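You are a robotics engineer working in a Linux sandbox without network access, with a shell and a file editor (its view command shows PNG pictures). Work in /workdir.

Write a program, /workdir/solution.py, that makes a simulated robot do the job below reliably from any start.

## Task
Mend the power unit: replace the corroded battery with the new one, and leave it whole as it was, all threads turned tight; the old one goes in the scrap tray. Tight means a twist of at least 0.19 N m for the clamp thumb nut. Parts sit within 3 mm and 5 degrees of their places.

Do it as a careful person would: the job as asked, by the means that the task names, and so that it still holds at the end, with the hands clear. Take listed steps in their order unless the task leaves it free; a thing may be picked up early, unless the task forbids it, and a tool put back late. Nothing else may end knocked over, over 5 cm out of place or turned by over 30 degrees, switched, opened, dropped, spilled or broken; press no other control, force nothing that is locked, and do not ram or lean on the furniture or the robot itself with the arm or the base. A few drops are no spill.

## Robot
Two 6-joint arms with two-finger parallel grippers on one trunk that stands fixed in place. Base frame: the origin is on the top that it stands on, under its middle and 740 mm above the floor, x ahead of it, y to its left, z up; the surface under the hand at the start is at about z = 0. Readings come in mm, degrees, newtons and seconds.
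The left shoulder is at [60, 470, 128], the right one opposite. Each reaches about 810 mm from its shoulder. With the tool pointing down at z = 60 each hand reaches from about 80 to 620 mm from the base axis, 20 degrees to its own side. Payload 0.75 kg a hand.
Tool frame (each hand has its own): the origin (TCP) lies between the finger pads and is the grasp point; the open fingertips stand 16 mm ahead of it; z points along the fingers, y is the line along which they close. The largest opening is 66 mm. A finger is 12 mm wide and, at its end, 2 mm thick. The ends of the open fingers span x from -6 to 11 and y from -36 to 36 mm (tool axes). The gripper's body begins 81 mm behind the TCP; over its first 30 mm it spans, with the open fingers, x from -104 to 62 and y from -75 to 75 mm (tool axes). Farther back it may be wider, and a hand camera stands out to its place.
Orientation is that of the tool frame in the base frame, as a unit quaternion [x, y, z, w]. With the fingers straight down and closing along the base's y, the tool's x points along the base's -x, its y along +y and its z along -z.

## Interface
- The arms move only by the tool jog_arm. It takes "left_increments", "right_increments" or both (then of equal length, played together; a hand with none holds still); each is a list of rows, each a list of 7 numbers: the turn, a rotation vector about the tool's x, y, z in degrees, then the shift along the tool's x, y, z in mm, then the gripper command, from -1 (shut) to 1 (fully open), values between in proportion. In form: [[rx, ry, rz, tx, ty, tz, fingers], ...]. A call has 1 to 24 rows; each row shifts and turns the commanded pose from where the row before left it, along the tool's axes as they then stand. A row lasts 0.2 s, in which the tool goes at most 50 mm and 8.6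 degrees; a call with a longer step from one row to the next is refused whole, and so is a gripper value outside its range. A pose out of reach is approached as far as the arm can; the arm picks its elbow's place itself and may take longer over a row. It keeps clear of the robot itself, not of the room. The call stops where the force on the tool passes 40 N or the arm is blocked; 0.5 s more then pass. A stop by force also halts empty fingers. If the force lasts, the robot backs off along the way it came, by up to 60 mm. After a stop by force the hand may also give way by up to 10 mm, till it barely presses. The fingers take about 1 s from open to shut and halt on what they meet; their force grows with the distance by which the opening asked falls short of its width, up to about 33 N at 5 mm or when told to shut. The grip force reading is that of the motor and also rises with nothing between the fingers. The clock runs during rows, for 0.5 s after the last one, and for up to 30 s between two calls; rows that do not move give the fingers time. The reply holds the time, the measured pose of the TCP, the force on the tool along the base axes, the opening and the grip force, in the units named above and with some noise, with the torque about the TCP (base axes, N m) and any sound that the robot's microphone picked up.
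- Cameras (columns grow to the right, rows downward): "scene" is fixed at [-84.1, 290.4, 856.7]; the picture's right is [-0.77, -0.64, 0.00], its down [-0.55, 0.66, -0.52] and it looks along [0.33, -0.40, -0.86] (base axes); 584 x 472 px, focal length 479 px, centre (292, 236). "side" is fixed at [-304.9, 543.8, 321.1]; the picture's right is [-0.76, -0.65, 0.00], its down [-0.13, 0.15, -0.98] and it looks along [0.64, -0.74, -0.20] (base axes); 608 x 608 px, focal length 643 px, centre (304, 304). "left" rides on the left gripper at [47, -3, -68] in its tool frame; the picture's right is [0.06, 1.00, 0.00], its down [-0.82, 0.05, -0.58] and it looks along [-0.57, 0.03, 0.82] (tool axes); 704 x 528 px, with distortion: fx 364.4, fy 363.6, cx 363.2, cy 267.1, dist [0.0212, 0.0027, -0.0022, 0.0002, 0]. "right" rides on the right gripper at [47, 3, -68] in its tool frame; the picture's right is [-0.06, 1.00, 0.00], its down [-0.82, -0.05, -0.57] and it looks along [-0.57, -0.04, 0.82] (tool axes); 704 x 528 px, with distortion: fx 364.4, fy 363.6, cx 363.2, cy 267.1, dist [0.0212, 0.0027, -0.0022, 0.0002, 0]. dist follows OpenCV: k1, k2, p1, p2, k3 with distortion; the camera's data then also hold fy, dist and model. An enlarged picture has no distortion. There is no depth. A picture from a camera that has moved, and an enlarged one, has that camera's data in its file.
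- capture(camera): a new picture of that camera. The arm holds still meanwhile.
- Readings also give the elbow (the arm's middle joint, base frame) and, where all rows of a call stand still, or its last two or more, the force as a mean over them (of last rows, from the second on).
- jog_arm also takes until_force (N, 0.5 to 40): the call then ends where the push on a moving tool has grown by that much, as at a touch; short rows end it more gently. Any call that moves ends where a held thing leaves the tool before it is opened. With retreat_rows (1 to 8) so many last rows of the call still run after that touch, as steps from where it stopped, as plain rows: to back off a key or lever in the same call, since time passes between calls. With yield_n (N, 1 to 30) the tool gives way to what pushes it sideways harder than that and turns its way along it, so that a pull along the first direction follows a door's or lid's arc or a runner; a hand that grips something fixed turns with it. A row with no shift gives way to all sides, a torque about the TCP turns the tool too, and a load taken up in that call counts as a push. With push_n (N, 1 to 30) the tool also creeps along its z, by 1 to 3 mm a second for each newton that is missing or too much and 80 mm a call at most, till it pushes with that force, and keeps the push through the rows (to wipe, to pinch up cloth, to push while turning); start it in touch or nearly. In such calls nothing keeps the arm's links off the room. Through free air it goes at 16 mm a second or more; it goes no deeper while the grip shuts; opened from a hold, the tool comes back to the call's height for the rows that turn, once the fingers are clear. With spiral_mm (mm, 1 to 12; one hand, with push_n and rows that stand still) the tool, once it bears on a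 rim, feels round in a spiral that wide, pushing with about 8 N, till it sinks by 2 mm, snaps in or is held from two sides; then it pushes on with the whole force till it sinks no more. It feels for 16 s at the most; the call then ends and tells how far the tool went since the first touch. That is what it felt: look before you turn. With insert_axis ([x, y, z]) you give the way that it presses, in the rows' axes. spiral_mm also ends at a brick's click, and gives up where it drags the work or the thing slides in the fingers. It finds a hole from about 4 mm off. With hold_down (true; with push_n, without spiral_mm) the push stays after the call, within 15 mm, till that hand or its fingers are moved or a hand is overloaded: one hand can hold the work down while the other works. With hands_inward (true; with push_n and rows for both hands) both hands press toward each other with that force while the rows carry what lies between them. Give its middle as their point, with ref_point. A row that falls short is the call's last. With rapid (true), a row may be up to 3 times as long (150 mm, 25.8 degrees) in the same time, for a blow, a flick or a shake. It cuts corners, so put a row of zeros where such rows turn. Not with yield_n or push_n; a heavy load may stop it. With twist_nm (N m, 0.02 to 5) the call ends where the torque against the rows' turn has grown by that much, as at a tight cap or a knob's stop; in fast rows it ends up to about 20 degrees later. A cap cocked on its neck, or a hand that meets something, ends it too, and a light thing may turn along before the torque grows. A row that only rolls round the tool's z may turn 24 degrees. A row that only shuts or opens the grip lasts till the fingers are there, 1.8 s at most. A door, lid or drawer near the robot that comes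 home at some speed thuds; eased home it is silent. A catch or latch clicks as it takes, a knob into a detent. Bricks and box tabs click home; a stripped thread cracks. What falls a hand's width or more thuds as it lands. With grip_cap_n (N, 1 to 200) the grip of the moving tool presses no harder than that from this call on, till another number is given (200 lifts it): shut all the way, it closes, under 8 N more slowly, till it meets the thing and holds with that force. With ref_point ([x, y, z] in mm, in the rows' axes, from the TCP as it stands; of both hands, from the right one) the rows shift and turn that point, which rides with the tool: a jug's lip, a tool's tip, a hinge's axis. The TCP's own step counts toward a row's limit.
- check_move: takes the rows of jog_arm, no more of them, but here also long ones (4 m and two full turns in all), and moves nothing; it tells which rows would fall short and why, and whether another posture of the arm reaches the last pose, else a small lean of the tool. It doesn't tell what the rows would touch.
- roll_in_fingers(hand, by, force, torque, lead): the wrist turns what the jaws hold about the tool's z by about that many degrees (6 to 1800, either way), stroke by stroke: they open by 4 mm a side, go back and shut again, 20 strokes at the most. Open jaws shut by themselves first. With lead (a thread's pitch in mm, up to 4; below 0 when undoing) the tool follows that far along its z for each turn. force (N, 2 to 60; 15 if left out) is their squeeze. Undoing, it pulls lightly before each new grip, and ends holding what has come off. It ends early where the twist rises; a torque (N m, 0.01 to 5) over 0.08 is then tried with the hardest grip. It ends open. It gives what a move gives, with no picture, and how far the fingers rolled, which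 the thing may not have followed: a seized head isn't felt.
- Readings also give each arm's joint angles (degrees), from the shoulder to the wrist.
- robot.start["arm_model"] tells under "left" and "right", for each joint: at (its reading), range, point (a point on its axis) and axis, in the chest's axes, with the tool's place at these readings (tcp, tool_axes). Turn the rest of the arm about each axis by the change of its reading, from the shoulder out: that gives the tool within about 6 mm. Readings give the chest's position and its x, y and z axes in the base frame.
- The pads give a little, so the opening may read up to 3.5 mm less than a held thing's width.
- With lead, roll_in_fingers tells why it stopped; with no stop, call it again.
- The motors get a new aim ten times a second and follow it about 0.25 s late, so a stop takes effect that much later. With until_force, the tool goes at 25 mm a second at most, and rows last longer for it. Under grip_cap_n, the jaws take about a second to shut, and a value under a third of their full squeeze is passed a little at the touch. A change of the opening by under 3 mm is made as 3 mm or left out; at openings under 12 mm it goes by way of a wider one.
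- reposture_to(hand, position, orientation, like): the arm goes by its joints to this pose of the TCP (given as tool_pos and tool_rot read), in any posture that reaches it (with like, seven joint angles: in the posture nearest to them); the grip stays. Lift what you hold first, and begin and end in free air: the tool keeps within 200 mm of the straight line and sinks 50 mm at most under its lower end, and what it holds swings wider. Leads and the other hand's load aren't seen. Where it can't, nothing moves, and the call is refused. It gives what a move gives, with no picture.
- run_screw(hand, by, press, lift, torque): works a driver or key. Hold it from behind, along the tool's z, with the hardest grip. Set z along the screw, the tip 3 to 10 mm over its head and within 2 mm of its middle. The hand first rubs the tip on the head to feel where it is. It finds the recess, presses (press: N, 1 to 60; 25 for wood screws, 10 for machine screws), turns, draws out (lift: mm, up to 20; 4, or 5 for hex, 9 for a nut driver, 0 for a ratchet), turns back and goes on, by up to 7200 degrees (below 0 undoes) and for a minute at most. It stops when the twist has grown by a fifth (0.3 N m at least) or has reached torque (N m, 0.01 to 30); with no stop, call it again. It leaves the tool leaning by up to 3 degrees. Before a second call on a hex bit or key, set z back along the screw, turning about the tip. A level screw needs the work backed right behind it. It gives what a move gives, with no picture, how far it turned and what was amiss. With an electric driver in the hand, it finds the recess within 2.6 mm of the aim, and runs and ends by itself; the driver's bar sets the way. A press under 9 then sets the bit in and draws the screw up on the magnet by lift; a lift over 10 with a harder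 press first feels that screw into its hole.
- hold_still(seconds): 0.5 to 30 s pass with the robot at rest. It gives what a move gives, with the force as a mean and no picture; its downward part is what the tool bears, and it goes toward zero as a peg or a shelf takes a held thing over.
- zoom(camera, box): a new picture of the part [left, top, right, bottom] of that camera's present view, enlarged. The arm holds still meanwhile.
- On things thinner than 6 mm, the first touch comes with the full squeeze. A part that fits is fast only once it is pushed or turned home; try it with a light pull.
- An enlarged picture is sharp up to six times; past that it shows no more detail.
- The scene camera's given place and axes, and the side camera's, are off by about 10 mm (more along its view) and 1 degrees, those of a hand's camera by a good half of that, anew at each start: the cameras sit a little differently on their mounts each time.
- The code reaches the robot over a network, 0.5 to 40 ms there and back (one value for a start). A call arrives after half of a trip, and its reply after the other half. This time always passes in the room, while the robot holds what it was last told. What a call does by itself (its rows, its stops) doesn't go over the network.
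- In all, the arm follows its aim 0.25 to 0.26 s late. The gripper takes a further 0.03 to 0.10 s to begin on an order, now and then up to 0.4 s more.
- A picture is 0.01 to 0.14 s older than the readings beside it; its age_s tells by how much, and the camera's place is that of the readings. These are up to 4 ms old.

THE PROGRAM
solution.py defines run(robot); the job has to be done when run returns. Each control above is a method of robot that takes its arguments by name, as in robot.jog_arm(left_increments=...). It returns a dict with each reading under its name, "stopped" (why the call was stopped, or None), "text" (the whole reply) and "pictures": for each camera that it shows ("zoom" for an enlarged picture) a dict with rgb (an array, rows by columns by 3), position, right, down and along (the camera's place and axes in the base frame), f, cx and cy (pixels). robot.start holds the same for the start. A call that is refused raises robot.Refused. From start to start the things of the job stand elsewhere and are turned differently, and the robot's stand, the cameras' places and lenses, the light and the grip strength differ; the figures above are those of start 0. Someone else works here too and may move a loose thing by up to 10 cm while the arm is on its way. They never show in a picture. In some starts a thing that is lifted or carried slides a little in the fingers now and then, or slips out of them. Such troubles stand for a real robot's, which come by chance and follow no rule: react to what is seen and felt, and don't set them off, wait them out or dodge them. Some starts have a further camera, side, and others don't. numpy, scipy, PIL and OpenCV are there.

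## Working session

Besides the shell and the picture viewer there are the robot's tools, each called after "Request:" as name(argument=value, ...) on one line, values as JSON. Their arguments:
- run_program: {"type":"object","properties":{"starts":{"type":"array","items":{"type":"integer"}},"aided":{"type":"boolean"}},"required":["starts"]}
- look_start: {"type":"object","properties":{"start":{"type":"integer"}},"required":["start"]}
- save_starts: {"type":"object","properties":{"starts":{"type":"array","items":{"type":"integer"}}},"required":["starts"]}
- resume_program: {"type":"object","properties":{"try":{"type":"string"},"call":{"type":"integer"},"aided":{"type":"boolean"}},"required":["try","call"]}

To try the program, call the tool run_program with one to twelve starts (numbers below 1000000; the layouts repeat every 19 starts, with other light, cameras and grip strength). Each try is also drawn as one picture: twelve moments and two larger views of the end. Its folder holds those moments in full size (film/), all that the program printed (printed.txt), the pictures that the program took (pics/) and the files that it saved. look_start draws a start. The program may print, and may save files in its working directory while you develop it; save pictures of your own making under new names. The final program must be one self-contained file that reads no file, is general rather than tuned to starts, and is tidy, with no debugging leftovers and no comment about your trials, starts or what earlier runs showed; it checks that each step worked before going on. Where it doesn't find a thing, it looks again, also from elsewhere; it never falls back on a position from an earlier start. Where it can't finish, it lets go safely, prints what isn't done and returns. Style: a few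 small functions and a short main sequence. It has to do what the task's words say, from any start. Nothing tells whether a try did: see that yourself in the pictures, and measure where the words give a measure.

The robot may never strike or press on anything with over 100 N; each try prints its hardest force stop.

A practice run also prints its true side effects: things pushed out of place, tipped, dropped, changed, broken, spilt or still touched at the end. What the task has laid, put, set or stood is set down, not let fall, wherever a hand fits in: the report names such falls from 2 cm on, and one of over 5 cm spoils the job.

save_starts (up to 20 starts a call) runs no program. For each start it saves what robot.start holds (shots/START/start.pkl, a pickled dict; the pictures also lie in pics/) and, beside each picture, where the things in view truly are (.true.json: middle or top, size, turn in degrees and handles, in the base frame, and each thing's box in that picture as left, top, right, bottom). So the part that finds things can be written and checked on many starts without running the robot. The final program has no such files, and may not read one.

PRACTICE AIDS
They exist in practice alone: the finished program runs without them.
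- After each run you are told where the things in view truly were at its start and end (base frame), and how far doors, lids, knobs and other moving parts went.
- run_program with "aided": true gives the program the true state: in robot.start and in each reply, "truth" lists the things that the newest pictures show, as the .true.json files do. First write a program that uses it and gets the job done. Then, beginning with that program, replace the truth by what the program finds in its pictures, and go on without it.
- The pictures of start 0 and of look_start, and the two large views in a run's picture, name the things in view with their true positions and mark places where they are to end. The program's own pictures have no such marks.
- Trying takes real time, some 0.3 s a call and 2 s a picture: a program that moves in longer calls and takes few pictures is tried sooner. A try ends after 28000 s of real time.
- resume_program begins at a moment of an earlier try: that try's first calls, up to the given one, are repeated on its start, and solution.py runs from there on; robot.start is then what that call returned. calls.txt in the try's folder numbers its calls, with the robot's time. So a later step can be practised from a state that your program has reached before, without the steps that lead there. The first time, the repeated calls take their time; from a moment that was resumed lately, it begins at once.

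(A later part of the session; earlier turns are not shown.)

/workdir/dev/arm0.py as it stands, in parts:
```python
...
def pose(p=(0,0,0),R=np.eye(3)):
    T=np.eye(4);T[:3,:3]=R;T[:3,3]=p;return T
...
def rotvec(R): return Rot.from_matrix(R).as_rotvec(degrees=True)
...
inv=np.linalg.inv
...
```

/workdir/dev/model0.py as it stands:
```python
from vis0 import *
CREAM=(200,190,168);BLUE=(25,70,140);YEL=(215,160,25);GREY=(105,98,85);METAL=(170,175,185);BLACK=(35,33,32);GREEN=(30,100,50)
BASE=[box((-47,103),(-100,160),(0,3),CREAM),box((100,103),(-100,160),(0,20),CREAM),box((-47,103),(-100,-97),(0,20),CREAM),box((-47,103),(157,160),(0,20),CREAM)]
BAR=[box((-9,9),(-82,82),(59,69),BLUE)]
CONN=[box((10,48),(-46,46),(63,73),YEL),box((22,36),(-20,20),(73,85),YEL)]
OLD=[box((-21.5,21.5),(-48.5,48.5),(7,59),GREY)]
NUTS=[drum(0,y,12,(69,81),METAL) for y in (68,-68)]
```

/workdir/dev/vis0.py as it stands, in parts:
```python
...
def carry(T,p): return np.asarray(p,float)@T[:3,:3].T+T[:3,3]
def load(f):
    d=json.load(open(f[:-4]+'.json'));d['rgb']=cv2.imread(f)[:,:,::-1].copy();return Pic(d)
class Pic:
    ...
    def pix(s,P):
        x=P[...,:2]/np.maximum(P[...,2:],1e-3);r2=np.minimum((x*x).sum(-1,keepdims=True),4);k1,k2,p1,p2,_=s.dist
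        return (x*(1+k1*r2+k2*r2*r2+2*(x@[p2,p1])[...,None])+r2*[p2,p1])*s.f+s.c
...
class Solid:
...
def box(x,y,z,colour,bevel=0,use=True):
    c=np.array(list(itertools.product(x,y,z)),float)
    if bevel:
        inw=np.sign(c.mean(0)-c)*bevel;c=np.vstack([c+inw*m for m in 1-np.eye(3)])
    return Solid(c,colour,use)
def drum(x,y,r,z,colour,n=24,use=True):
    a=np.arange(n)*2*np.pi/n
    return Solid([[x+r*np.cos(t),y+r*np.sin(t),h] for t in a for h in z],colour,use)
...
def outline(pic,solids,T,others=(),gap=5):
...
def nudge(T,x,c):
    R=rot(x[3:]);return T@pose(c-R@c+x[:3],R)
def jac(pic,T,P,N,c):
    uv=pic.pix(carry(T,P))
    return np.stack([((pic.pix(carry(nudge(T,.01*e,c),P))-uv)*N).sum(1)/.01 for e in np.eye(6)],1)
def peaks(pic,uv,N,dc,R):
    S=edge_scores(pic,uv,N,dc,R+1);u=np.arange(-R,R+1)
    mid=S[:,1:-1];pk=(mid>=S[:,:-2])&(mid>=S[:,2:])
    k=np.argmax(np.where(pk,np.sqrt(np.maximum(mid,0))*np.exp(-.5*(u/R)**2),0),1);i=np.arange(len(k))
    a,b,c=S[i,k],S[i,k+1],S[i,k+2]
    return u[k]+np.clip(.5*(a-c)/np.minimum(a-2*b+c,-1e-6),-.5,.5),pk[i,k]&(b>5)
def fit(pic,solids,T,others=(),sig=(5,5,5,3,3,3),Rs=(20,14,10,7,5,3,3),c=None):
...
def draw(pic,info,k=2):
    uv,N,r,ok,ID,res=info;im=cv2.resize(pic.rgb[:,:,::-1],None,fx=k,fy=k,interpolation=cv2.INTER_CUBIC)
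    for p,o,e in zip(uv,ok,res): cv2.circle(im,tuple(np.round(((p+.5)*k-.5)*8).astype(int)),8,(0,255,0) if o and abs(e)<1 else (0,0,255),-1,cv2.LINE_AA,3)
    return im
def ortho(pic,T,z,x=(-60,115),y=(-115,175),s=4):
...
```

View /tmp/a.png

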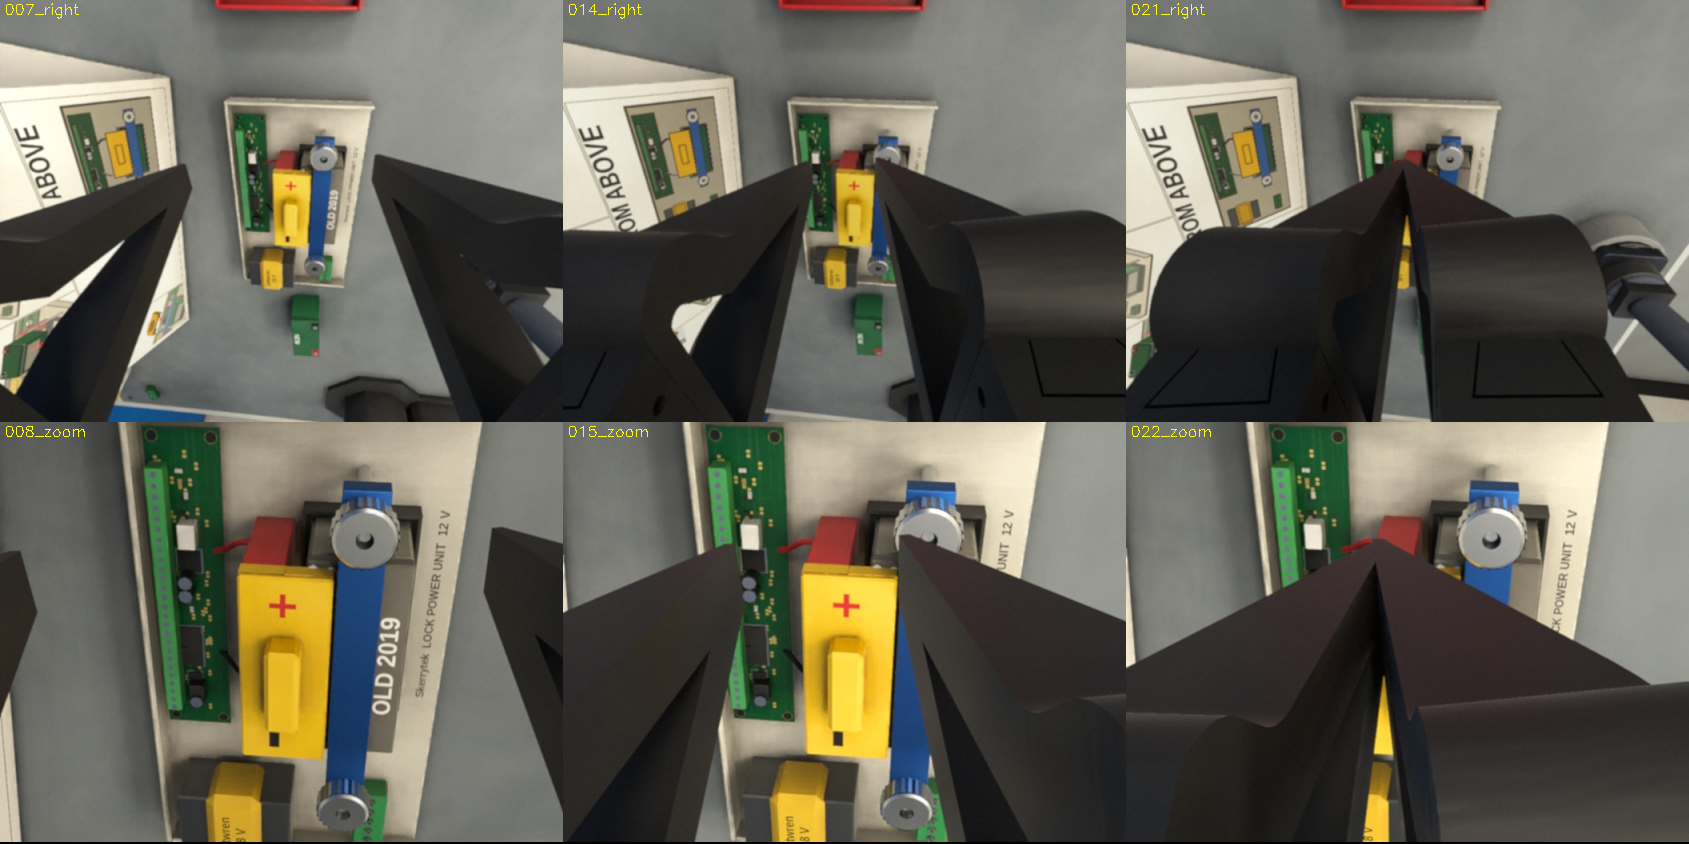

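```bash
cd /workdir; python3 -c "
import cv2,numpy as np
rows=[]
for s,c in [(0,'right'),(1,'right'),(2,'right'),(5,'right'),(7,'left'),(9,'left'),(10,'left'),(12,'right')]:
    im=cv2.imread(f'shots/{s}/pics/000_{c}.png')[140:360,130:600]
    im=(255*(im/255.)**.6).astype(np.uint8)
    rows.append(cv2.resize(im,None,fx=1.8,fy=1.8,interpolation=cv2.INTER_CUBIC))
cv2.imwrite('/tmp/a.png',np.vstack([np.hstack(rows[k:k+2]) for k in range(0,8,2)]))
"
```

```text
(no output)
```

View /tmp/a.png

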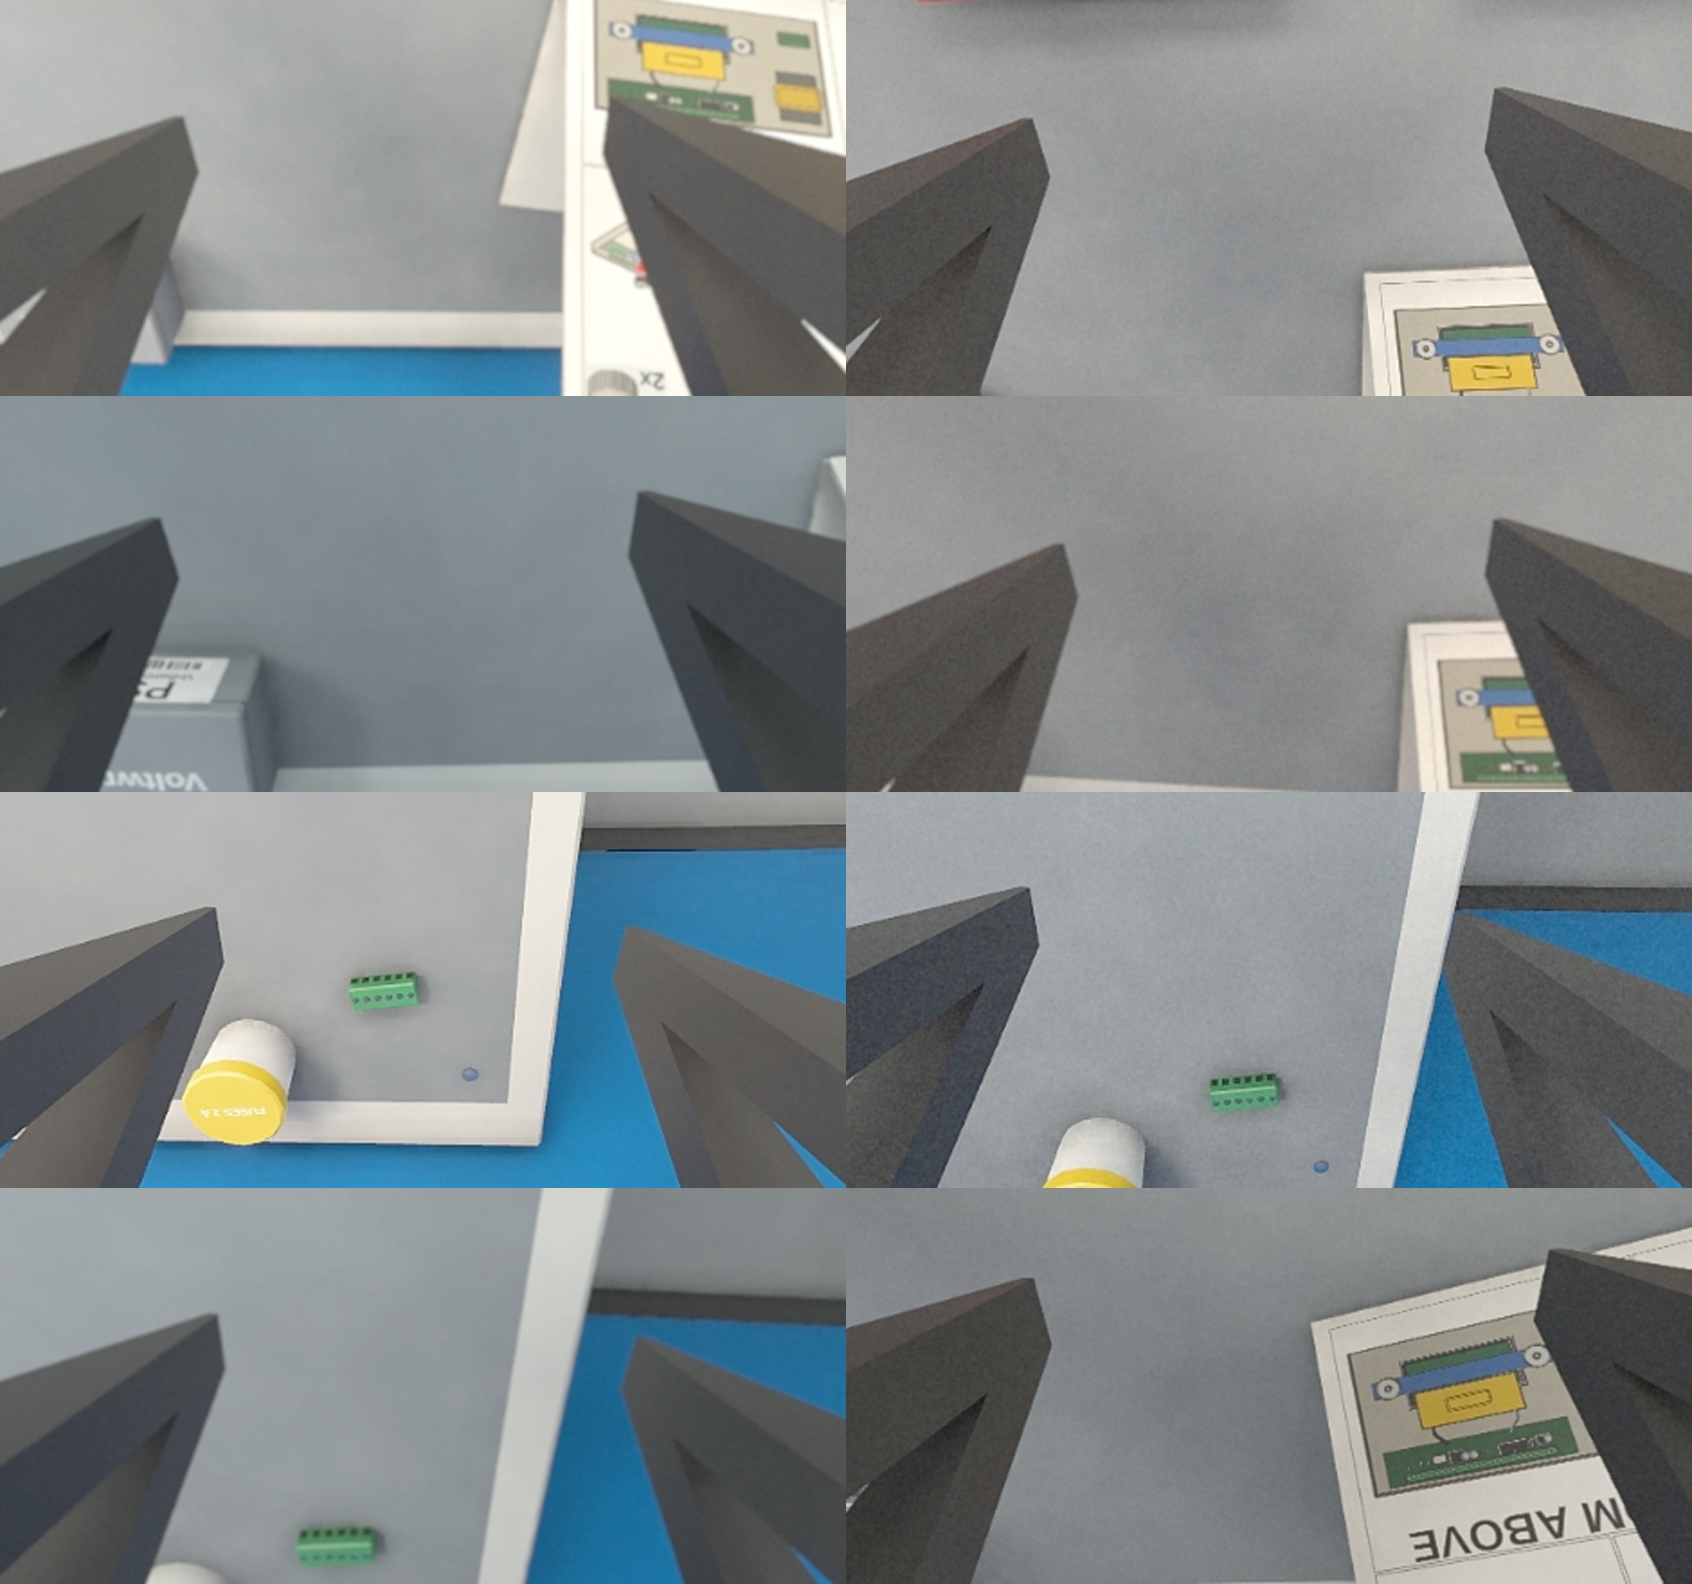

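```bash
cd /workdir; cat > dev/ba.py <<'E'
from vis0 import *
def weights(s,P):
    a=s.ends[:,0];d=s.ends[:,1]-a
    u=np.clip(((P[:,None]-a)*d).sum(-1)/(d*d).sum(-1),0,1);k=np.linalg.norm(a+u[...,None]*d-P[:,None],axis=-1).argmin(1)
    vi=np.linalg.norm(s.ends[:,:,None]-s.pts,axis=-1).argmin(-1)[k];u=u[np.arange(len(P)),k]
    W=np.zeros((len(P),len(s.pts)));W[np.arange(len(P)),vi[:,0]]=1-u;W[np.arange(len(P)),vi[:,1]]=u
    return W
def bundle(views,make,par,psig,Rs=(6,4,3,3,2,2),verbose=True):
    """views: dict(pic,T,T0,sig,key,c, keep(optional)); make(par,key)->solids"""
    names=[k for k in par if psig.get(k,psig.get('*',5))>0];p0=dict(par);par=dict(par);n=len(names)
    for v in views: v.setdefault('x',np.zeros(6));v.setdefault('T0',v['T']);v.setdefault('c',np.zeros(3))
    for R in Rs:
        cache={};blocks=[]
        for v in views:
            key=v['key']
            if key not in cache:
                S=make(par,key);cache[key]=S,[[(b.pts-a.pts)/.01 for a,b in zip(S,make({**par,k:par[k]+.01},key))] for k in names]
            S,dS=cache[key];pic=v['pic'];T=v['T']
            P,uv,N,dc,ID=outline(pic,S,T,v.get('others',()))
            if 'keep' in v:
                m=v['keep'](P,uv);P,uv,N,dc,ID=[a[m] for a in (P,uv,N,dc,ID)]
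            r,ok=peaks(pic,uv,N,dc,int(R*v.get('k',1)));Jx=jac(pic,T,P,N,v['c']);Jp=np.zeros((len(P),n))
            G=np.stack([((pic.pix(carry(T,P+.01*e))-uv)*N).sum(1)/.01 for e in np.eye(3)],1)
            for k in np.unique(ID):
                m=ID==k;W=weights(S[k],P[m])
                for j in range(n):
                    if np.any(dS[j][k]): Jp[m,j]=((W@dS[j][k])*G[m]).sum(1)
            blocks.append((Jx,Jp,r,ok));v['info']=[uv,N,r,ok,ID,r]
        M=n+6*len(views);dx=np.zeros(M)
        for sc in (R/2,R/3,R/4,R/4):
            H=np.zeros((M,M));g=np.zeros(M)
            for j,k in enumerate(names): w=1/psig.get(k,psig.get('*',5))**2;H[j,j]+=w;g[j]-=w*(par[k]-p0[k])
            for i,(v,(Jx,Jp,r,ok)) in enumerate(zip(views,blocks)):
                ix=np.r_[np.arange(n),n+6*i+np.arange(6)];J=np.c_[Jp,Jx];res=r-J@dx[ix];s=sc*v.get('k',1);w=ok/(1+(res/s)**2)**2/s**2*.2
                H[np.ix_(ix,ix)]+=J.T@(w[:,None]*J);g[ix]+=J.T@(w*r);W=1/np.array(v['sig'],float)**2
                H[ix[n:],ix[n:]]+=W;g[ix[n:]]-=W*v['x'];v['info'][5]=res
            dx=np.linalg.solve(H,g)
        for j,k in enumerate(names): par[k]+=dx[j]
        for i,v in enumerate(views): v['x']=v['x']+dx[n+6*i:n+6*i+6];v['T']=nudge(v['T0'],v['x'],v['c'])
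    sd=np.sqrt(np.diag(np.linalg.inv(H)))[:n]
    if verbose:
        print(' '.join(f'{k}={par[k]:.2f}({s:.2f})' for k,s in zip(names,sd)))
        print('inl',np.array([(v['info'][3]&(abs(v['info'][5])<1)).mean() for v in views]))
    return par
E
cat > /tmp/t.py <<'E'
import sys;sys.path.insert(0,'/workdir/dev')
from ba import *
import pickle,glob
from scipy.spatial.transform import Rotation as Rot
par={}
for s in 'ab': par.update({s+'n':4.5,s+'f':-5,s+'N':14,s+'F':-14,s+'o':24,s+'i':0,s+'t':1.5,s+'z':16})
def make(p,w):
    out=[]
    for s,sg in (('a',1),('b',-1)):
        g=lambda k:p[s+k]
        pts=[[x,sg*(w/2+y),g('z')] for x in (g('n'),g('f')) for y in (0,g('t'))]+[[x,sg*(w/2+y),-24] for x in (g('N'),g('F')) for y in (g('i'),g('o'))]
        out.append(Solid(pts,(35,35,35)))
    return out
views=[]
for s in range(19):
    d=pickle.load(open(f'shots/{s}/start.pkl','rb'))
    for c in ('left','right'):
        p=Pic(d['pictures'][c]);tool=pose(d[c+'_tool_pos'],Rot.from_quat(d[c+'_tool_rot']).as_matrix())
        T=inv(p.T)@tool
        if s==0: print(inv(T),np.round(inv(T)[:3,:3],4).tolist())
        views.append(dict(pic=p,T=T,sig=(3,3,3,.6,.6,.6),key=66,c=inv(T)[:3,3],keep=lambda P,uv:P[:,2]>-15))
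        if s==0 and c=='right':
            for n,w in (('011',42.9),('014',22.9),('017',12.9)):
                views.append(dict(pic=load(f'runs/005_start0/pics/{n}_right.png'),T=T,sig=(3,3,3,.6,.6,.6),key=w,c=inv(T)[:3,3],keep=lambda P,uv:P[:,2]>-5))
par=bundle(views,make,par,{'*':8},Rs=(30,25,20,20,14,10,7,5,3,3,2))
X=np.array([v['x'] for v in views]);print(X[:8],X.mean(0),X.std(0))
cv2.imwrite('/tmp/a.png',np.vstack([np.hstack([draw(v['pic'],v['info'],1)[130:400] for v in views[k:k+2]]) for k in (0,2,4,6)]))
E
python3 /tmp/t.py
```

```text
[[  0.06  -0.82  -0.57  47.61]
 [  1.     0.05   0.04  -2.01]
 [ -0.    -0.58   0.82 -68.44]
 [  0.     0.     0.     1.  ]] [[0.0597, -0.8167, -0.5739], [0.9982, 0.0477, 0.0359], [-0.002, -0.5751, 0.8181]]
[[ -0.06  -0.82  -0.57  46.81]
 [  1.    -0.05  -0.03   3.06]
 [ -0.    -0.57   0.82 -68.93]
 [  0.     0.     0.     1.  ]] [[-0.0604, -0.8171, -0.5733], [0.9982, -0.0495, -0.0345], [-0.0002, -0.5743, 0.8186]]
an=5.60(0.63) af=-4.56(0.69) aN=15.87(0.63) aF=-17.80(1.01) ao=17.21(1.12) ai=3.15(0.37) at=1.56(0.22) az=20.37(0.99) bn=6.07(0.60) bf=-3.85(0.65) bN=15.88(0.63) bF=-16.22(1.19) bo=17.42(1.17) bi=2.73(0.46) bt=1.75(0.23) bz=19.19(0.90)
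inl [0.25 0.95 0.92 0.84 0.74 0.45 1.   0.81 0.99 0.66 1.   0.63 1.   0.99 0.99 0.98 0.99 0.72 1.   0.69 0.5  0.91 0.71 1.   0.69 0.16 0.63 0.93 0.64 1.   0.58 0.99 0.53
 0.98 0.99 0.68 0.96 0.97 1.   0.7  1.  ]
[[ 1.57  1.1   0.11 -0.2   0.05 -0.01]
 [-1.51 -2.82  5.37 -0.   -0.12  0.56]
 [-0.93 -2.98  4.71  0.08 -0.27  0.38]
 [ 0.39 -2.98  1.87  0.01 -0.32  0.25]
 [ 1.05 -2.64  0.89  0.43 -0.37  0.02]
 [-1.02 -1.47 -0.04  0.2   0.25  0.31]
 [ 1.41 -0.72 -2.34  0.01  0.6  -0.52]
 [ 1.06 -2.96 -0.41  0.51  0.19  1.15]] [ 0.01 -0.69  0.02  0.05  0.    0.02] [3.6  2.   3.57 0.31 0.27 0.57]
```

View /tmp/a.png

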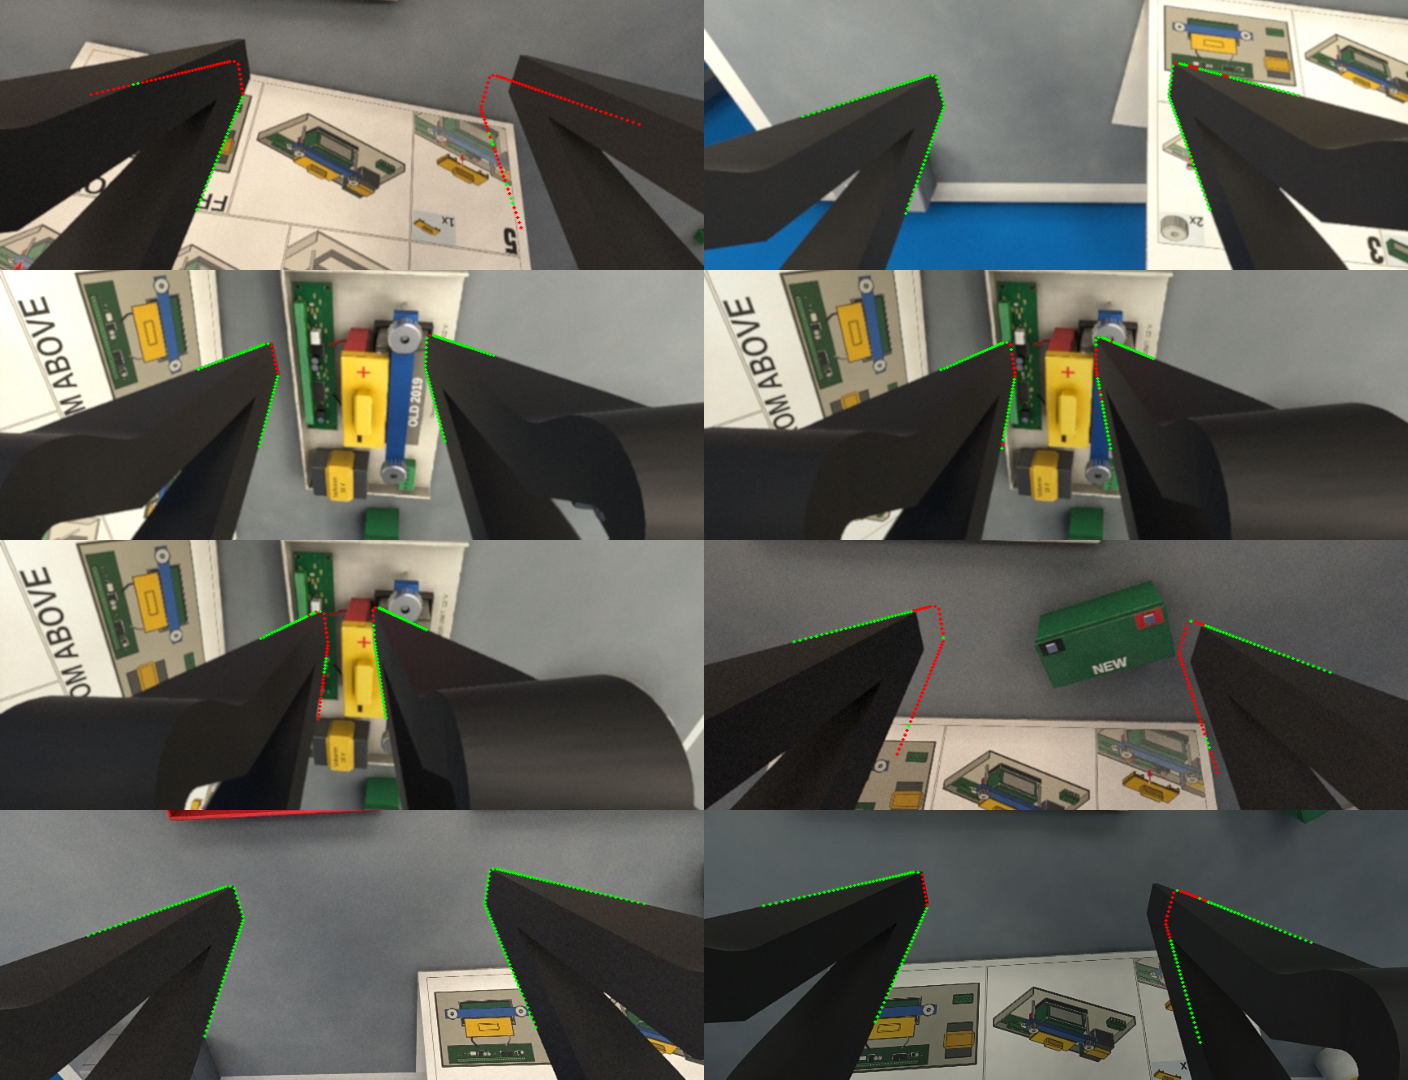

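```bash
cd /workdir; cat >> dev/vis0.py <<'E'
def search(pic,solids,T,others=(),sig=(5,5,5,3,3,3),c=np.zeros(3),keep=None,n=1500,rng=np.random.default_rng(0)):
    P,uv,N,dc,ID=outline(pic,solids,T,others,gap=7)
    if keep is not None:
        m=keep(P,uv);P,uv,N,dc=[a[m] for a in (P,uv,N,dc)]
    sig=np.array(sig,float)
    J=np.stack([(pic.pix(carry(nudge(T,.01*e,c),P))-uv)/.01 for e in np.eye(6)])
    A=(J*N).sum(-1)*sig[:,None];ev,V=np.linalg.eigh(A@A.T/len(P));ev=np.sqrt(np.maximum(ev,1e-9))
    d=(dc/(np.linalg.norm(dc,axis=1)*(np.linalg.norm(dc,axis=1)+30))[:,None]).astype(np.float32)
    Z=rng.normal(size=(2*n,6))*1.3;h=max(ev[-1]/3,2)
    while True:
        img=cv2.GaussianBlur(pic.img,(0,0),h*.6);at=(uv+np.tensordot(Z*sig,J,1)).astype(np.float32);o=(N*h).astype(np.float32)
        g=cv2.remap(img,at-o,None,cv2.INTER_LINEAR,borderMode=cv2.BORDER_REPLICATE)-cv2.remap(img,at+o,None,cv2.INTER_LINEAR,borderMode=cv2.BORDER_REPLICATE)
        s=np.tanh(2*np.einsum('hpc,pc->hp',g,d)).mean(1)-.003*(Z*Z).sum(1)
        Z=Z[np.argsort(-s)[:40]]
        if h<=1.5: return nudge(T,Z[0]*sig,c)
        Z=np.vstack([Z,Z[rng.integers(0,40,n)]+(rng.normal(size=(n,6))*np.minimum(.5*h/ev,.5))@V.T]);h*=.72
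E
cat > /tmp/t.py <<'E'
import sys;sys.path.insert(0,'/workdir/dev')
from ba import *
import pickle,glob,time
from scipy.spatial.transform import Rotation as Rot
par={'n':5,'f':-5,'N':15,'F':-15,'o':18,'i':2,'t':1.5,'z':16,'g':0,'dn':0,'dN':0,'dF':0,'dz':0}
def make(p,w):
    out=[]
    for sg in (1,-1):
        g=lambda k:p[k]+sg*p.get('d'+k,0)
        pts=[[x+(sg*p['dn'] if x==g('f') else 0),sg*(w/2+g('g')+y),g('z')] for x in (g('n'),g('f')) for y in (0,g('t'))]+[[x,sg*(w/2+g('g')+y),-24] for x in (g('N'),g('F')) for y in (g('i'),g('o'))]
        out.append(Solid(pts,(35,35,35)))
    return out
views=[]
for s in range(19):
    d=pickle.load(open(f'shots/{s}/start.pkl','rb'))
    for c in ('left','right'):
        p=Pic(d['pictures'][c]);tool=pose(d[c+'_tool_pos'],Rot.from_quat(d[c+'_tool_rot']).as_matrix())
        T=inv(p.T)@tool
        views.append(dict(pic=p,T=T,T0=T,sig=(4,4,5,.6,.6,.6),key=66,c=inv(T)[:3,3],keep=lambda P,uv:P[:,2]>-15))
from scipy.optimize import least_squares
for rep in range(2):
  for v in views:
    T=search(v['pic'],make(par,66),v['T0'],sig=v['sig'],c=v['c'],keep=v['keep'])
    D=inv(v['T0'])@T;v['x']=np.r_[carry(D,v['c'])-v['c'],rotvec(D[:3,:3])];v['T']=T
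  par=bundle(views,make,par,{'*':8,'g':0},Rs=(10,7,5,3,3,2))
X=np.array([v['x'] for v in views]);print(X[::2].mean(0),X[::2].std(0),X[1::2].mean(0),X[1::2].std(0))
v=views[1]
for n,w in (('007',65.9),('011',42.9),('014',22.9),('017',12.9)):
    print(w,end=' ');bundle([dict(pic=load(f'runs/005_start0/pics/{n}_right.png'),T=v['T'],sig=[.01]*6,key=w,keep=lambda P,uv:P[:,2]>-5)],make,par,{'*':0,'g':5,'z':2},Rs=(14,10,7,5,3,2))
print(X[1])
E
python3 /tmp/t.py
```

```text
n=6.42(0.66) f=-3.60(0.66) N=15.68(0.73) F=-16.71(0.96) o=17.42(0.99) i=3.22(0.35) t=1.67(0.13) z=17.74(0.81) dn=0.01(0.12) dN=0.06(0.08) dF=0.06(0.24) dz=0.09(0.29)
inl [1.   0.94 0.99 0.99 0.99 1.   0.92 1.   0.99 0.99 0.98 1.   0.97 0.99 1.   1.   0.98 0.99 0.89 0.99 1.   0.99 1.   0.94 0.93 0.96 1.   0.99 0.98 1.   0.97 0.99 0.99
 0.97 0.97 0.99 0.99 1.  ]
n=6.44(0.66) f=-3.58(0.66) N=15.70(0.73) F=-16.72(0.96) o=17.43(0.99) i=3.23(0.35) t=1.67(0.13) z=17.76(0.81) dn=0.01(0.12) dN=0.06(0.08) dF=0.06(0.24) dz=0.09(0.29)
inl [1.   0.93 0.99 0.99 0.99 1.   0.92 1.   0.99 0.99 0.98 1.   0.97 0.99 1.   1.   0.98 0.99 0.89 0.99 1.   0.99 1.   0.94 0.93 0.96 1.   0.99 0.98 1.   0.97 0.99 0.99
 0.97 0.98 0.99 0.99 1.  ]
[-0.81 -0.77  1.03  0.13 -0.04  0.07] [5.76 3.3  7.16 0.3  0.36 0.26] [ 0.81  0.06 -1.03 -0.09  0.06 -0.08] [4.52 2.81 6.06 0.36 0.28 0.28]
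65.9 z=17.82(0.15) g=0.02(0.05)
inl [1.]
42.9 z=17.82(0.17) g=0.07(0.05)
inl [0.99]
22.9 z=17.78(0.20) g=0.24(0.07)
inl [0.82]
12.9 z=17.76(0.25) g=0.30(0.08)
inl [0.76]
[-1.99 -3.18  7.29 -0.11 -0.15  0.56]
```

```bash
cd /workdir; cat > /tmp/t.py <<'E'
import sys;sys.path.insert(0,'/workdir/dev')
from model0 import *
import pickle
U=pose([213,-80,0]);S=BASE+BAR+CONN+OLD+NUTS;c=np.array([0,0,60.]);res=pickle.load(open('/tmp/poses.pkl','rb'))
out=[]
for f,hand in (('runs/002_start0/pics/004_zoom.png',0),('runs/005_start0/pics/007_right.png',1),('runs/002_start0/pics/002_zoom.png',0),('runs/002_start0/pics/005_zoom.png',0)):
    p=load(f);C=pose(p.T[:3,3]+[-11,14,5],rot([0,-5.6,5])@p.T[:3,:3]) if hand else p.T
    T=search(p,S,inv(C)@U,sig=(15,15,15,1.5,1.5,1.5),c=c)
    T,q,info=fit(p,S,T,Rs=(10,7,5,3,3),sig=(15,15,15,1,1,1),c=c);print(q);res[f]=T
pickle.dump(res,open('/tmp/poses.pkl','wb'))
o=lambda f,z:ortho(load(f),res[f],z,s=3,x=(-60,125),y=(-110,185))
a='runs/002_start0/pics/004_zoom.png';b='runs/005_start0/pics/007_right.png';d='runs/003_start0/pics/075_right.png';e='runs/003_start0/pics/065_right.png'
cv2.imwrite('/tmp/a.png',np.vstack([np.hstack([o(a,3),o(b,3)]),np.hstack([o(d,3),o(a,20)]),np.hstack([o(a,73),o(d,73)])]))
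E
python3 /tmp/t.py
```

```text
0.6424050632911392
0.7149532710280374
0.5047619047619047
0.45528455284552843
```

View /tmp/a.png

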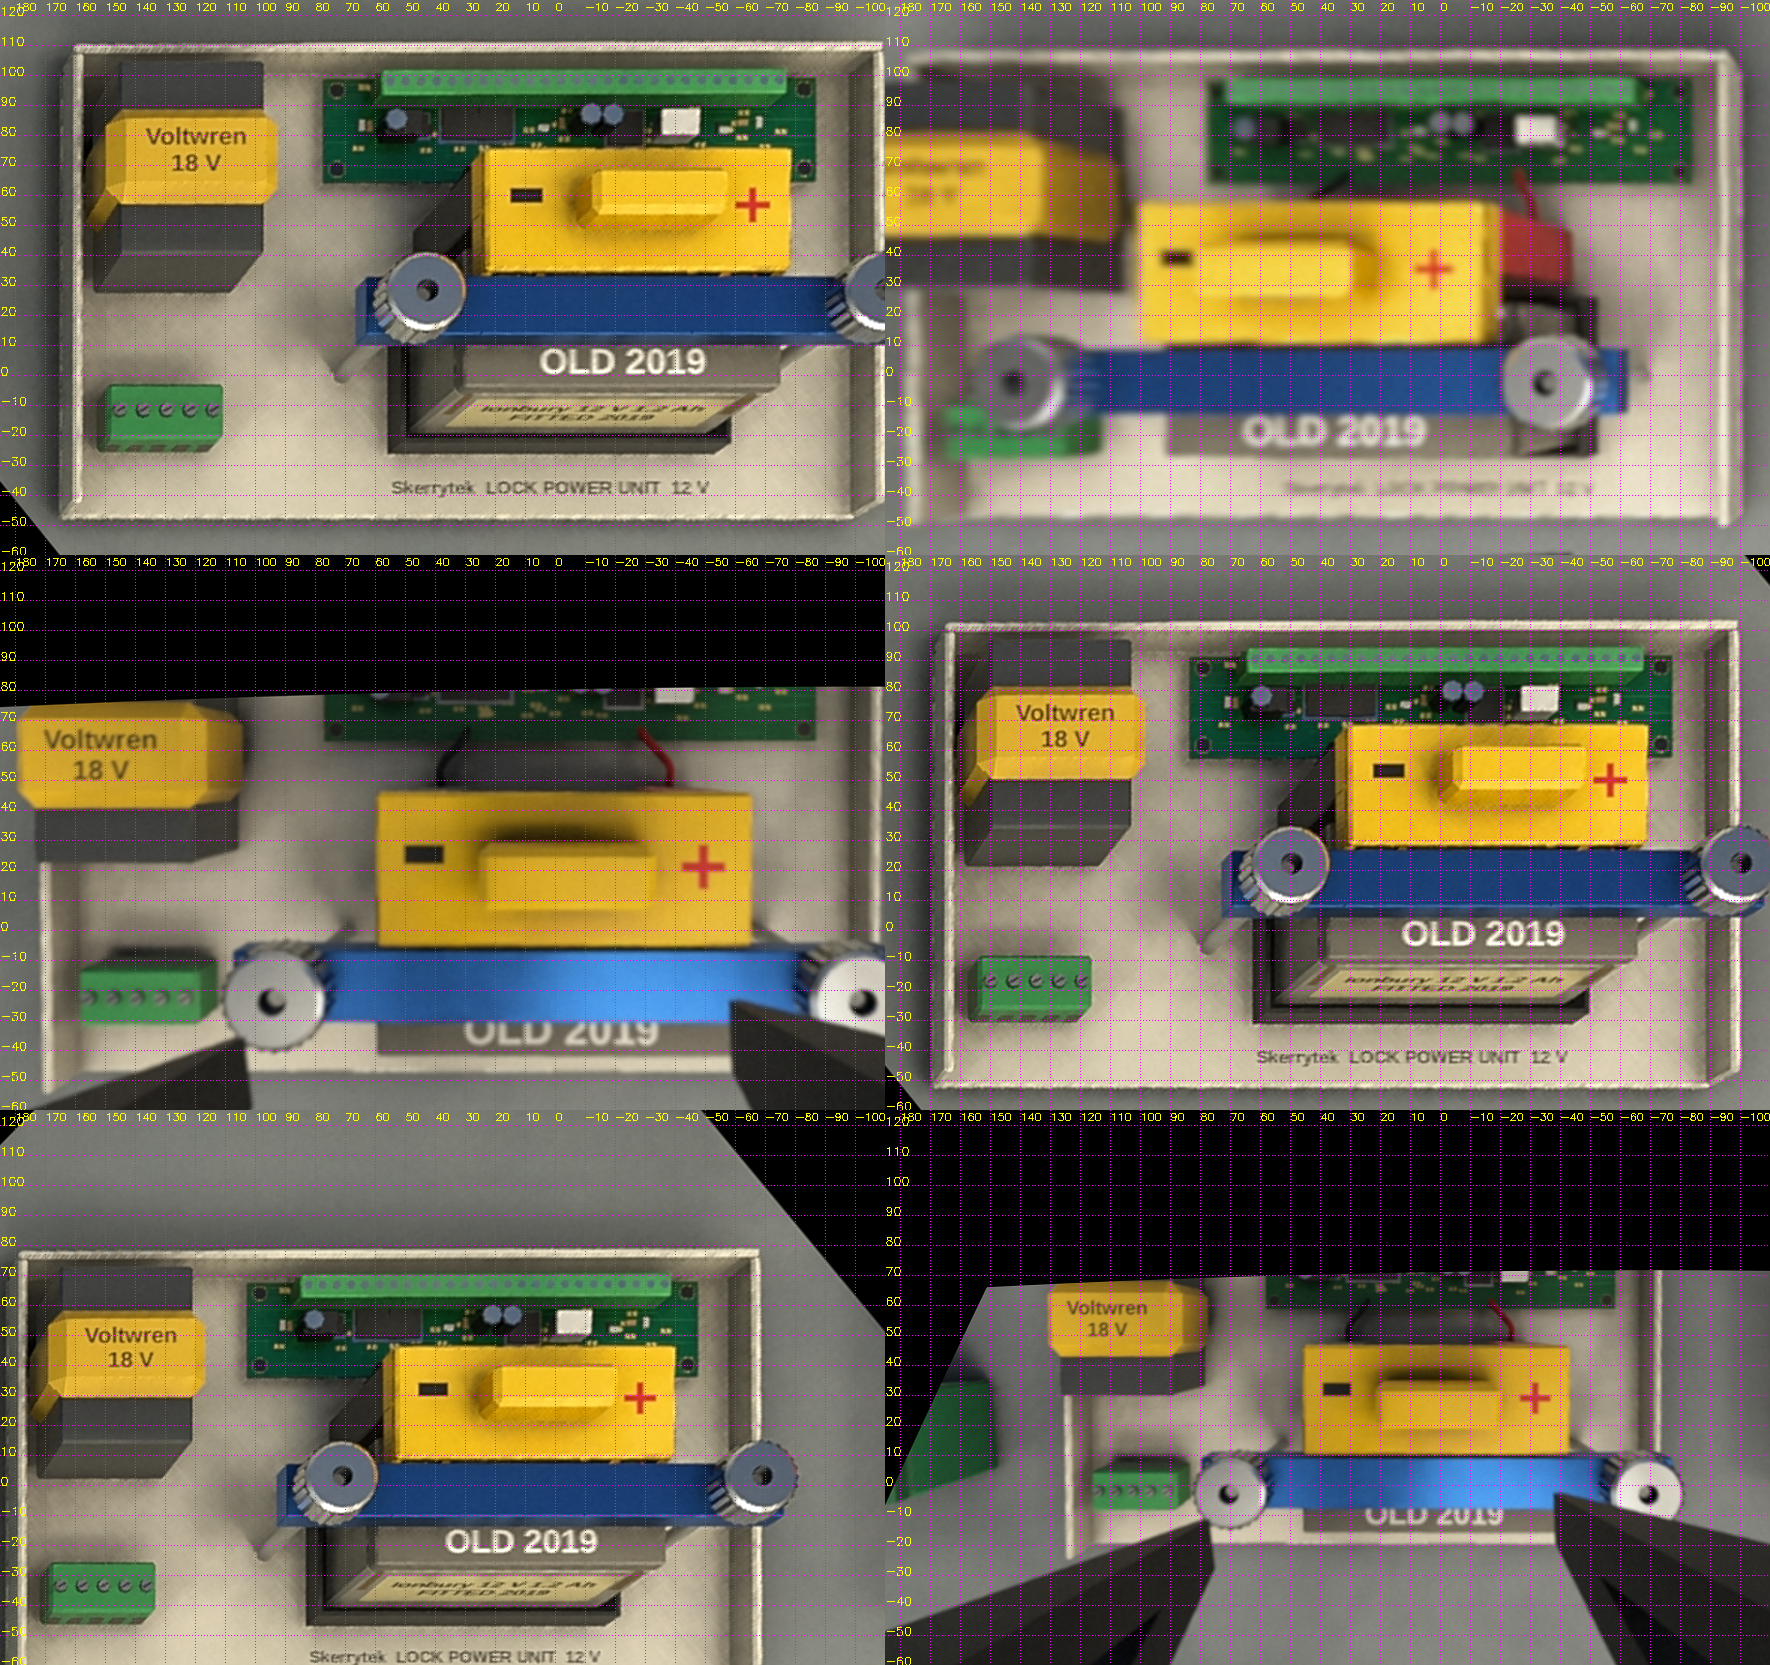

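```bash
cd /workdir; python3 -c "
import numpy as np
np.set_printoptions(precision=2,suppress=True,linewidth=200,floatmode='fixed')
for s in range(4):
    L=np.load(f'runs/004_start{s}/log.npy');lag=L[:,:6]-L[:,6:12]
    print(s,'up',lag[3:9].mean(0),'width',lag[3:9].mean(0)-lag[29:34].mean(0),'fast',lag[41:43].mean(0)-lag[46:48].mean(0),'sd',lag[24:34].std(0))
"
cat > dev/pm.py <<'E'
from vis0 import *
CREAM=(205,195,170);BLUE=(25,70,140);YEL=(220,165,30);GREY=(105,98,85);METAL=(170,175,185);BLACK=(40,38,36);GREEN=(30,100,50);PCB=(18,72,42);LIME=(60,140,70);RED=(150,35,30);DARK=(58,56,54)
PAR=dict(fl=4,wt=2,wh=22,px0=63,px1=97,py0=-80,py1=80,pz=6,sx0=89,sx1=97,sy0=-65,sy1=65,sz=16,tx0=27,tx1=87,ty0=107,ty1=153,tz=40,cx0=42,cx1=72,cy0=102,cy1=158,cz=44,cb=4,
 bx0=-25,bx1=-11,by0=117,by1=153,bz=16,kx=25.5,ky=53,kz=17,kt=3,ox0=25,ox1=45,oy0=25,oy1=43,oz=62,sr=3,nr=12,
 Cx0=10,Cx1=48,Cy=46,Cz0=65,Cz1=73,Hx0=22,Hx1=36,Hy=20,Bx=9,By=82,Bz0=59,Bz1=69,Ax=21.5,Ay=48.5,Az=59,X0=-47,X1=103,Y0=-100,Y1=160,sy=68)
def make(p,key):
    globals().update(p);S=[]
    if 'U' in key:
        S+=[box((X0,X1),(Y0,Y1),(0,fl),CREAM),box((X1-wt,X1),(Y0,Y1),(0,wh),CREAM),box((X0,X1),(Y0,Y0+wt),(0,wh),CREAM),box((X0,X1),(Y1-wt,Y1),(0,wh),CREAM),
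        box((px0,px1),(py0,py1),(fl,pz),PCB),box((sx0,sx1),(sy0,sy1),(pz,sz),LIME),box((tx0,tx1),(ty0,ty1),(fl,tz),DARK),box((cx0,cx1),(cy0,cy1),(fl,cz),YEL,cb),box((bx0,bx1),(by0,by1),(fl,bz),LIME),
        box((-kx,-kx+kt),(-ky,ky),(fl,kz),BLACK),box((kx-kt,kx),(-ky,ky),(fl,kz),BLACK),box((-kx,kx),(-ky,-ky+kt),(fl,kz),BLACK),box((-kx,kx),(ky-kt,ky),(fl,kz),BLACK),
        box((ox0,ox1),(oy0,oy1),(fl,oz),BLACK),box((ox0,ox1),(-oy1,-oy0),(fl,oz),RED)]+[drum(0,y,sr,(fl,77),(150,148,142),12,use=False) for y in (sy,-sy)]
    if 'B' in key: S+=[box((-Bx,Bx),(-By,By),(Bz0,Bz1),BLUE)]
    if 'C' in key: S+=[box((Cx0,Cx1),(-Cy,Cy),(Cz0,Cz1),YEL),box((Hx0,Hx1),(-Hy,Hy),(Cz1,85),YEL,2)]
    if 'O' in key: S+=[box((-Ax,Ax),(-Ay,Ay),(7,Az),GREY,use=False)]
    if 'N' in key: S+=[drum(0,y,nr,(69,81),METAL,use=False) for y in (sy,-sy)]
    return S
def fingers(w):
    out=[]
    for sg in (1,-1):
        out.append(Solid([[x,sg*(w/2+y),16] for x in (5,-5) for y in (0,1.6)]+[[x,sg*(w/2+y),-24] for x in (15,-17.6) for y in (3,16.8)],(35,35,35)))
        out.append(Solid([[x,sg*(w/2+y),-24] for x in (17,-18) for y in (2,30)]+[[x,sg*(w/2+y),-55] for x in (33,-28) for y in (3,45)],(35,35,35),use=False))
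    return out
E
cat > /tmp/t.py <<'E'
import sys;sys.path.insert(0,'/workdir/dev')
from ba import *
from pm import *
import pickle
from scipy.spatial.transform import Rotation as Rot
d=pickle.load(open(f'shots/0/start.pkl','rb'));p=Pic(d['pictures']['right']);tool=pose(d['right_tool_pos'],Rot.from_quat(d['right_tool_rot']).as_matrix());T=inv(p.T)@tool
p=load('runs/005_start0/pics/007_right.png');c=inv(T)[:3,3];sig=(6,4,7,.4,.4,.4)
F=[fingers(66)[k] for k in (0,2)]
Tf=search(p,F,T,sig=sig,c=c,keep=lambda P,uv:P[:,2]>-15);Tf,q,info=fit(p,F,Tf,sig=sig,c=c,Rs=(5,3,3));print(q,inv(Tf));np.save('/tmp/Tf.npy',Tf)
res=pickle.load(open('/tmp/poses.pkl','rb'));views=[]
for f,T in res.items():
    p=load(f);z='zoom' in f
    views.append(dict(pic=p,T=T,sig=(20,20,20,3,3,3),key='UBCON',c=np.array([0,0,60.]),others=[] if z else [(fingers(66),Tf)],k=1.5 if z else 1,f=f))
ps={'*':3,'X0':.01,'X1':.01,'Y0':.01,'Y1':.01,'Bz1':.01}
par=bundle(views,make,PAR,ps,Rs=(12,10,8,6,5,4,3,3,2,2))
pickle.dump((par,{v['f']:v['T'] for v in views}),open('/tmp/par.pkl','wb'))
for v in views[:9]:
    C=pose([213,-80,0])@inv(v['T']);p=v['pic'];print(C[:3,3]-p.T[:3,3],rotvec(C[:3,:3]@p.T[:3,:3].T))
ims=[cv2.resize(draw(v['pic'],v['info'],2),(880,660),interpolation=cv2.INTER_AREA) for v in [views[k] for k in (0,4,9,11)]]
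cv2.imwrite('/tmp/a.png',np.vstack([np.hstack(ims[:2]),np.hstack(ims[2:])]))
E
python3 /tmp/t.py
```

```text
0 up [ 0.03  0.27  0.25  0.61  0.02 -0.10] width [0.16 2.01 0.52 0.25 0.44 0.16] fast [0.29 2.07 0.54 0.52 0.70 0.27] sd [0.03 0.18 0.10 0.10 0.18 0.10]
1 up [0.14 0.45 0.47 0.49 0.13 0.06] width [0.34 1.95 0.73 0.31 0.36 0.24] fast [0.38 2.20 0.39 0.37 0.78 0.14] sd [0.06 0.16 0.11 0.08 0.14 0.14]
2 up [-0.17  0.14  0.10  0.96  0.26 -0.33] width [0.22 1.64 0.50 0.09 0.53 0.13] fast [0.20 1.80 1.00 0.42 0.48 0.21] sd [0.06 0.10 0.09 0.12 0.11 0.15]
3 up [-0.12  0.41  0.23  0.77  0.06 -0.19] width [0.15 1.95 0.66 0.38 0.37 0.14] fast [ 0.58  1.98  1.09 -0.03  0.28  0.69] sd [0.04 0.16 0.14 0.05 0.12 0.13]
0.4541832669322709 [[ -0.06  -0.81  -0.58  47.98]
 [  1.    -0.04  -0.04   6.86]
 [  0.    -0.58   0.82 -76.21]
 [  0.     0.     0.     1.  ]]
fl=4.78(0.14) wt=2.39(0.26) wh=22.24(0.14) px0=63.66(0.10) px1=97.45(0.31) py0=-84.52(0.18) py1=74.93(0.14) pz=10.24(0.35) sx0=90.83(0.17) sx1=100.12(0.12) sy0=-66.56(0.62) sy1=61.97(0.34) sz=21.34(0.23) tx0=27.21(0.11) tx1=88.60(0.17) ty0=105.29(0.15) ty1=149.83(0.21) tz=39.43(0.27) cx0=42.61(0.16) cx1=72.89(0.17) cy0=100.09(0.22) cy1=154.68(0.37) cz=44.99(0.39) cb=5.32(0.31) bx0=-25.98(0.10) bx1=-7.88(0.16) by0=112.53(0.18) by1=158.24(0.24) bz=19.84(0.19) kx=26.02(0.06) ky=52.69(0.09) kz=19.06(0.14) kt=4.36(0.10) ox0=25.00(3.00) ox1=47.64(0.25) oy0=25.00(3.00) oy1=45.40(0.27) oz=62.04(2.98) sr=3.00(3.00) nr=12.00(3.00) Cx0=9.54(0.05) Cx1=47.21(0.08) Cy=45.92(0.07) Cz0=68.20(0.19) Cz1=69.20(0.17) Hx0=20.81(0.65) Hx1=35.77(0.41) Hy=20.03(0.46) Bx=9.32(0.03) By=81.09(0.15) Bz0=58.25(0.16) Bz1=69.00(0.01) Ax=21.50(3.00) Ay=48.50(3.00) Az=59.00(3.00) X0=-47.00(0.01) X1=103.00(0.01) Y0=-100.00(0.01) Y1=160.00(0.01) sy=68.00(3.00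)
inl [0.89 0.79 0.9  0.79 0.75 0.9  0.37 0.77 0.87 0.85 0.81 0.66 0.45]
[-14.87  10.16   2.19] [ 1.85 -4.99  5.31]
[-14.12   8.81   1.87] [ 1.34 -5.47  4.84]
[-12.13   8.28   4.65] [ 1.2  -5.88  4.86]
[-10.66   9.19   9.34] [ 1.37 -6.25  4.69]
[-10.69  10.94  12.55] [ 1.82 -6.59  4.81]
[-11.94   8.51   5.1 ] [ 1.18 -5.9   4.84]
[-29.91   9.06  -0.84] [ 1.83 -9.91  5.1 ]
[-14.67  13.07   4.7 ] [ 1.97 -5.28  5.03]
[-13.06  13.08   9.02] [ 2.47 -5.71  4.99]
```

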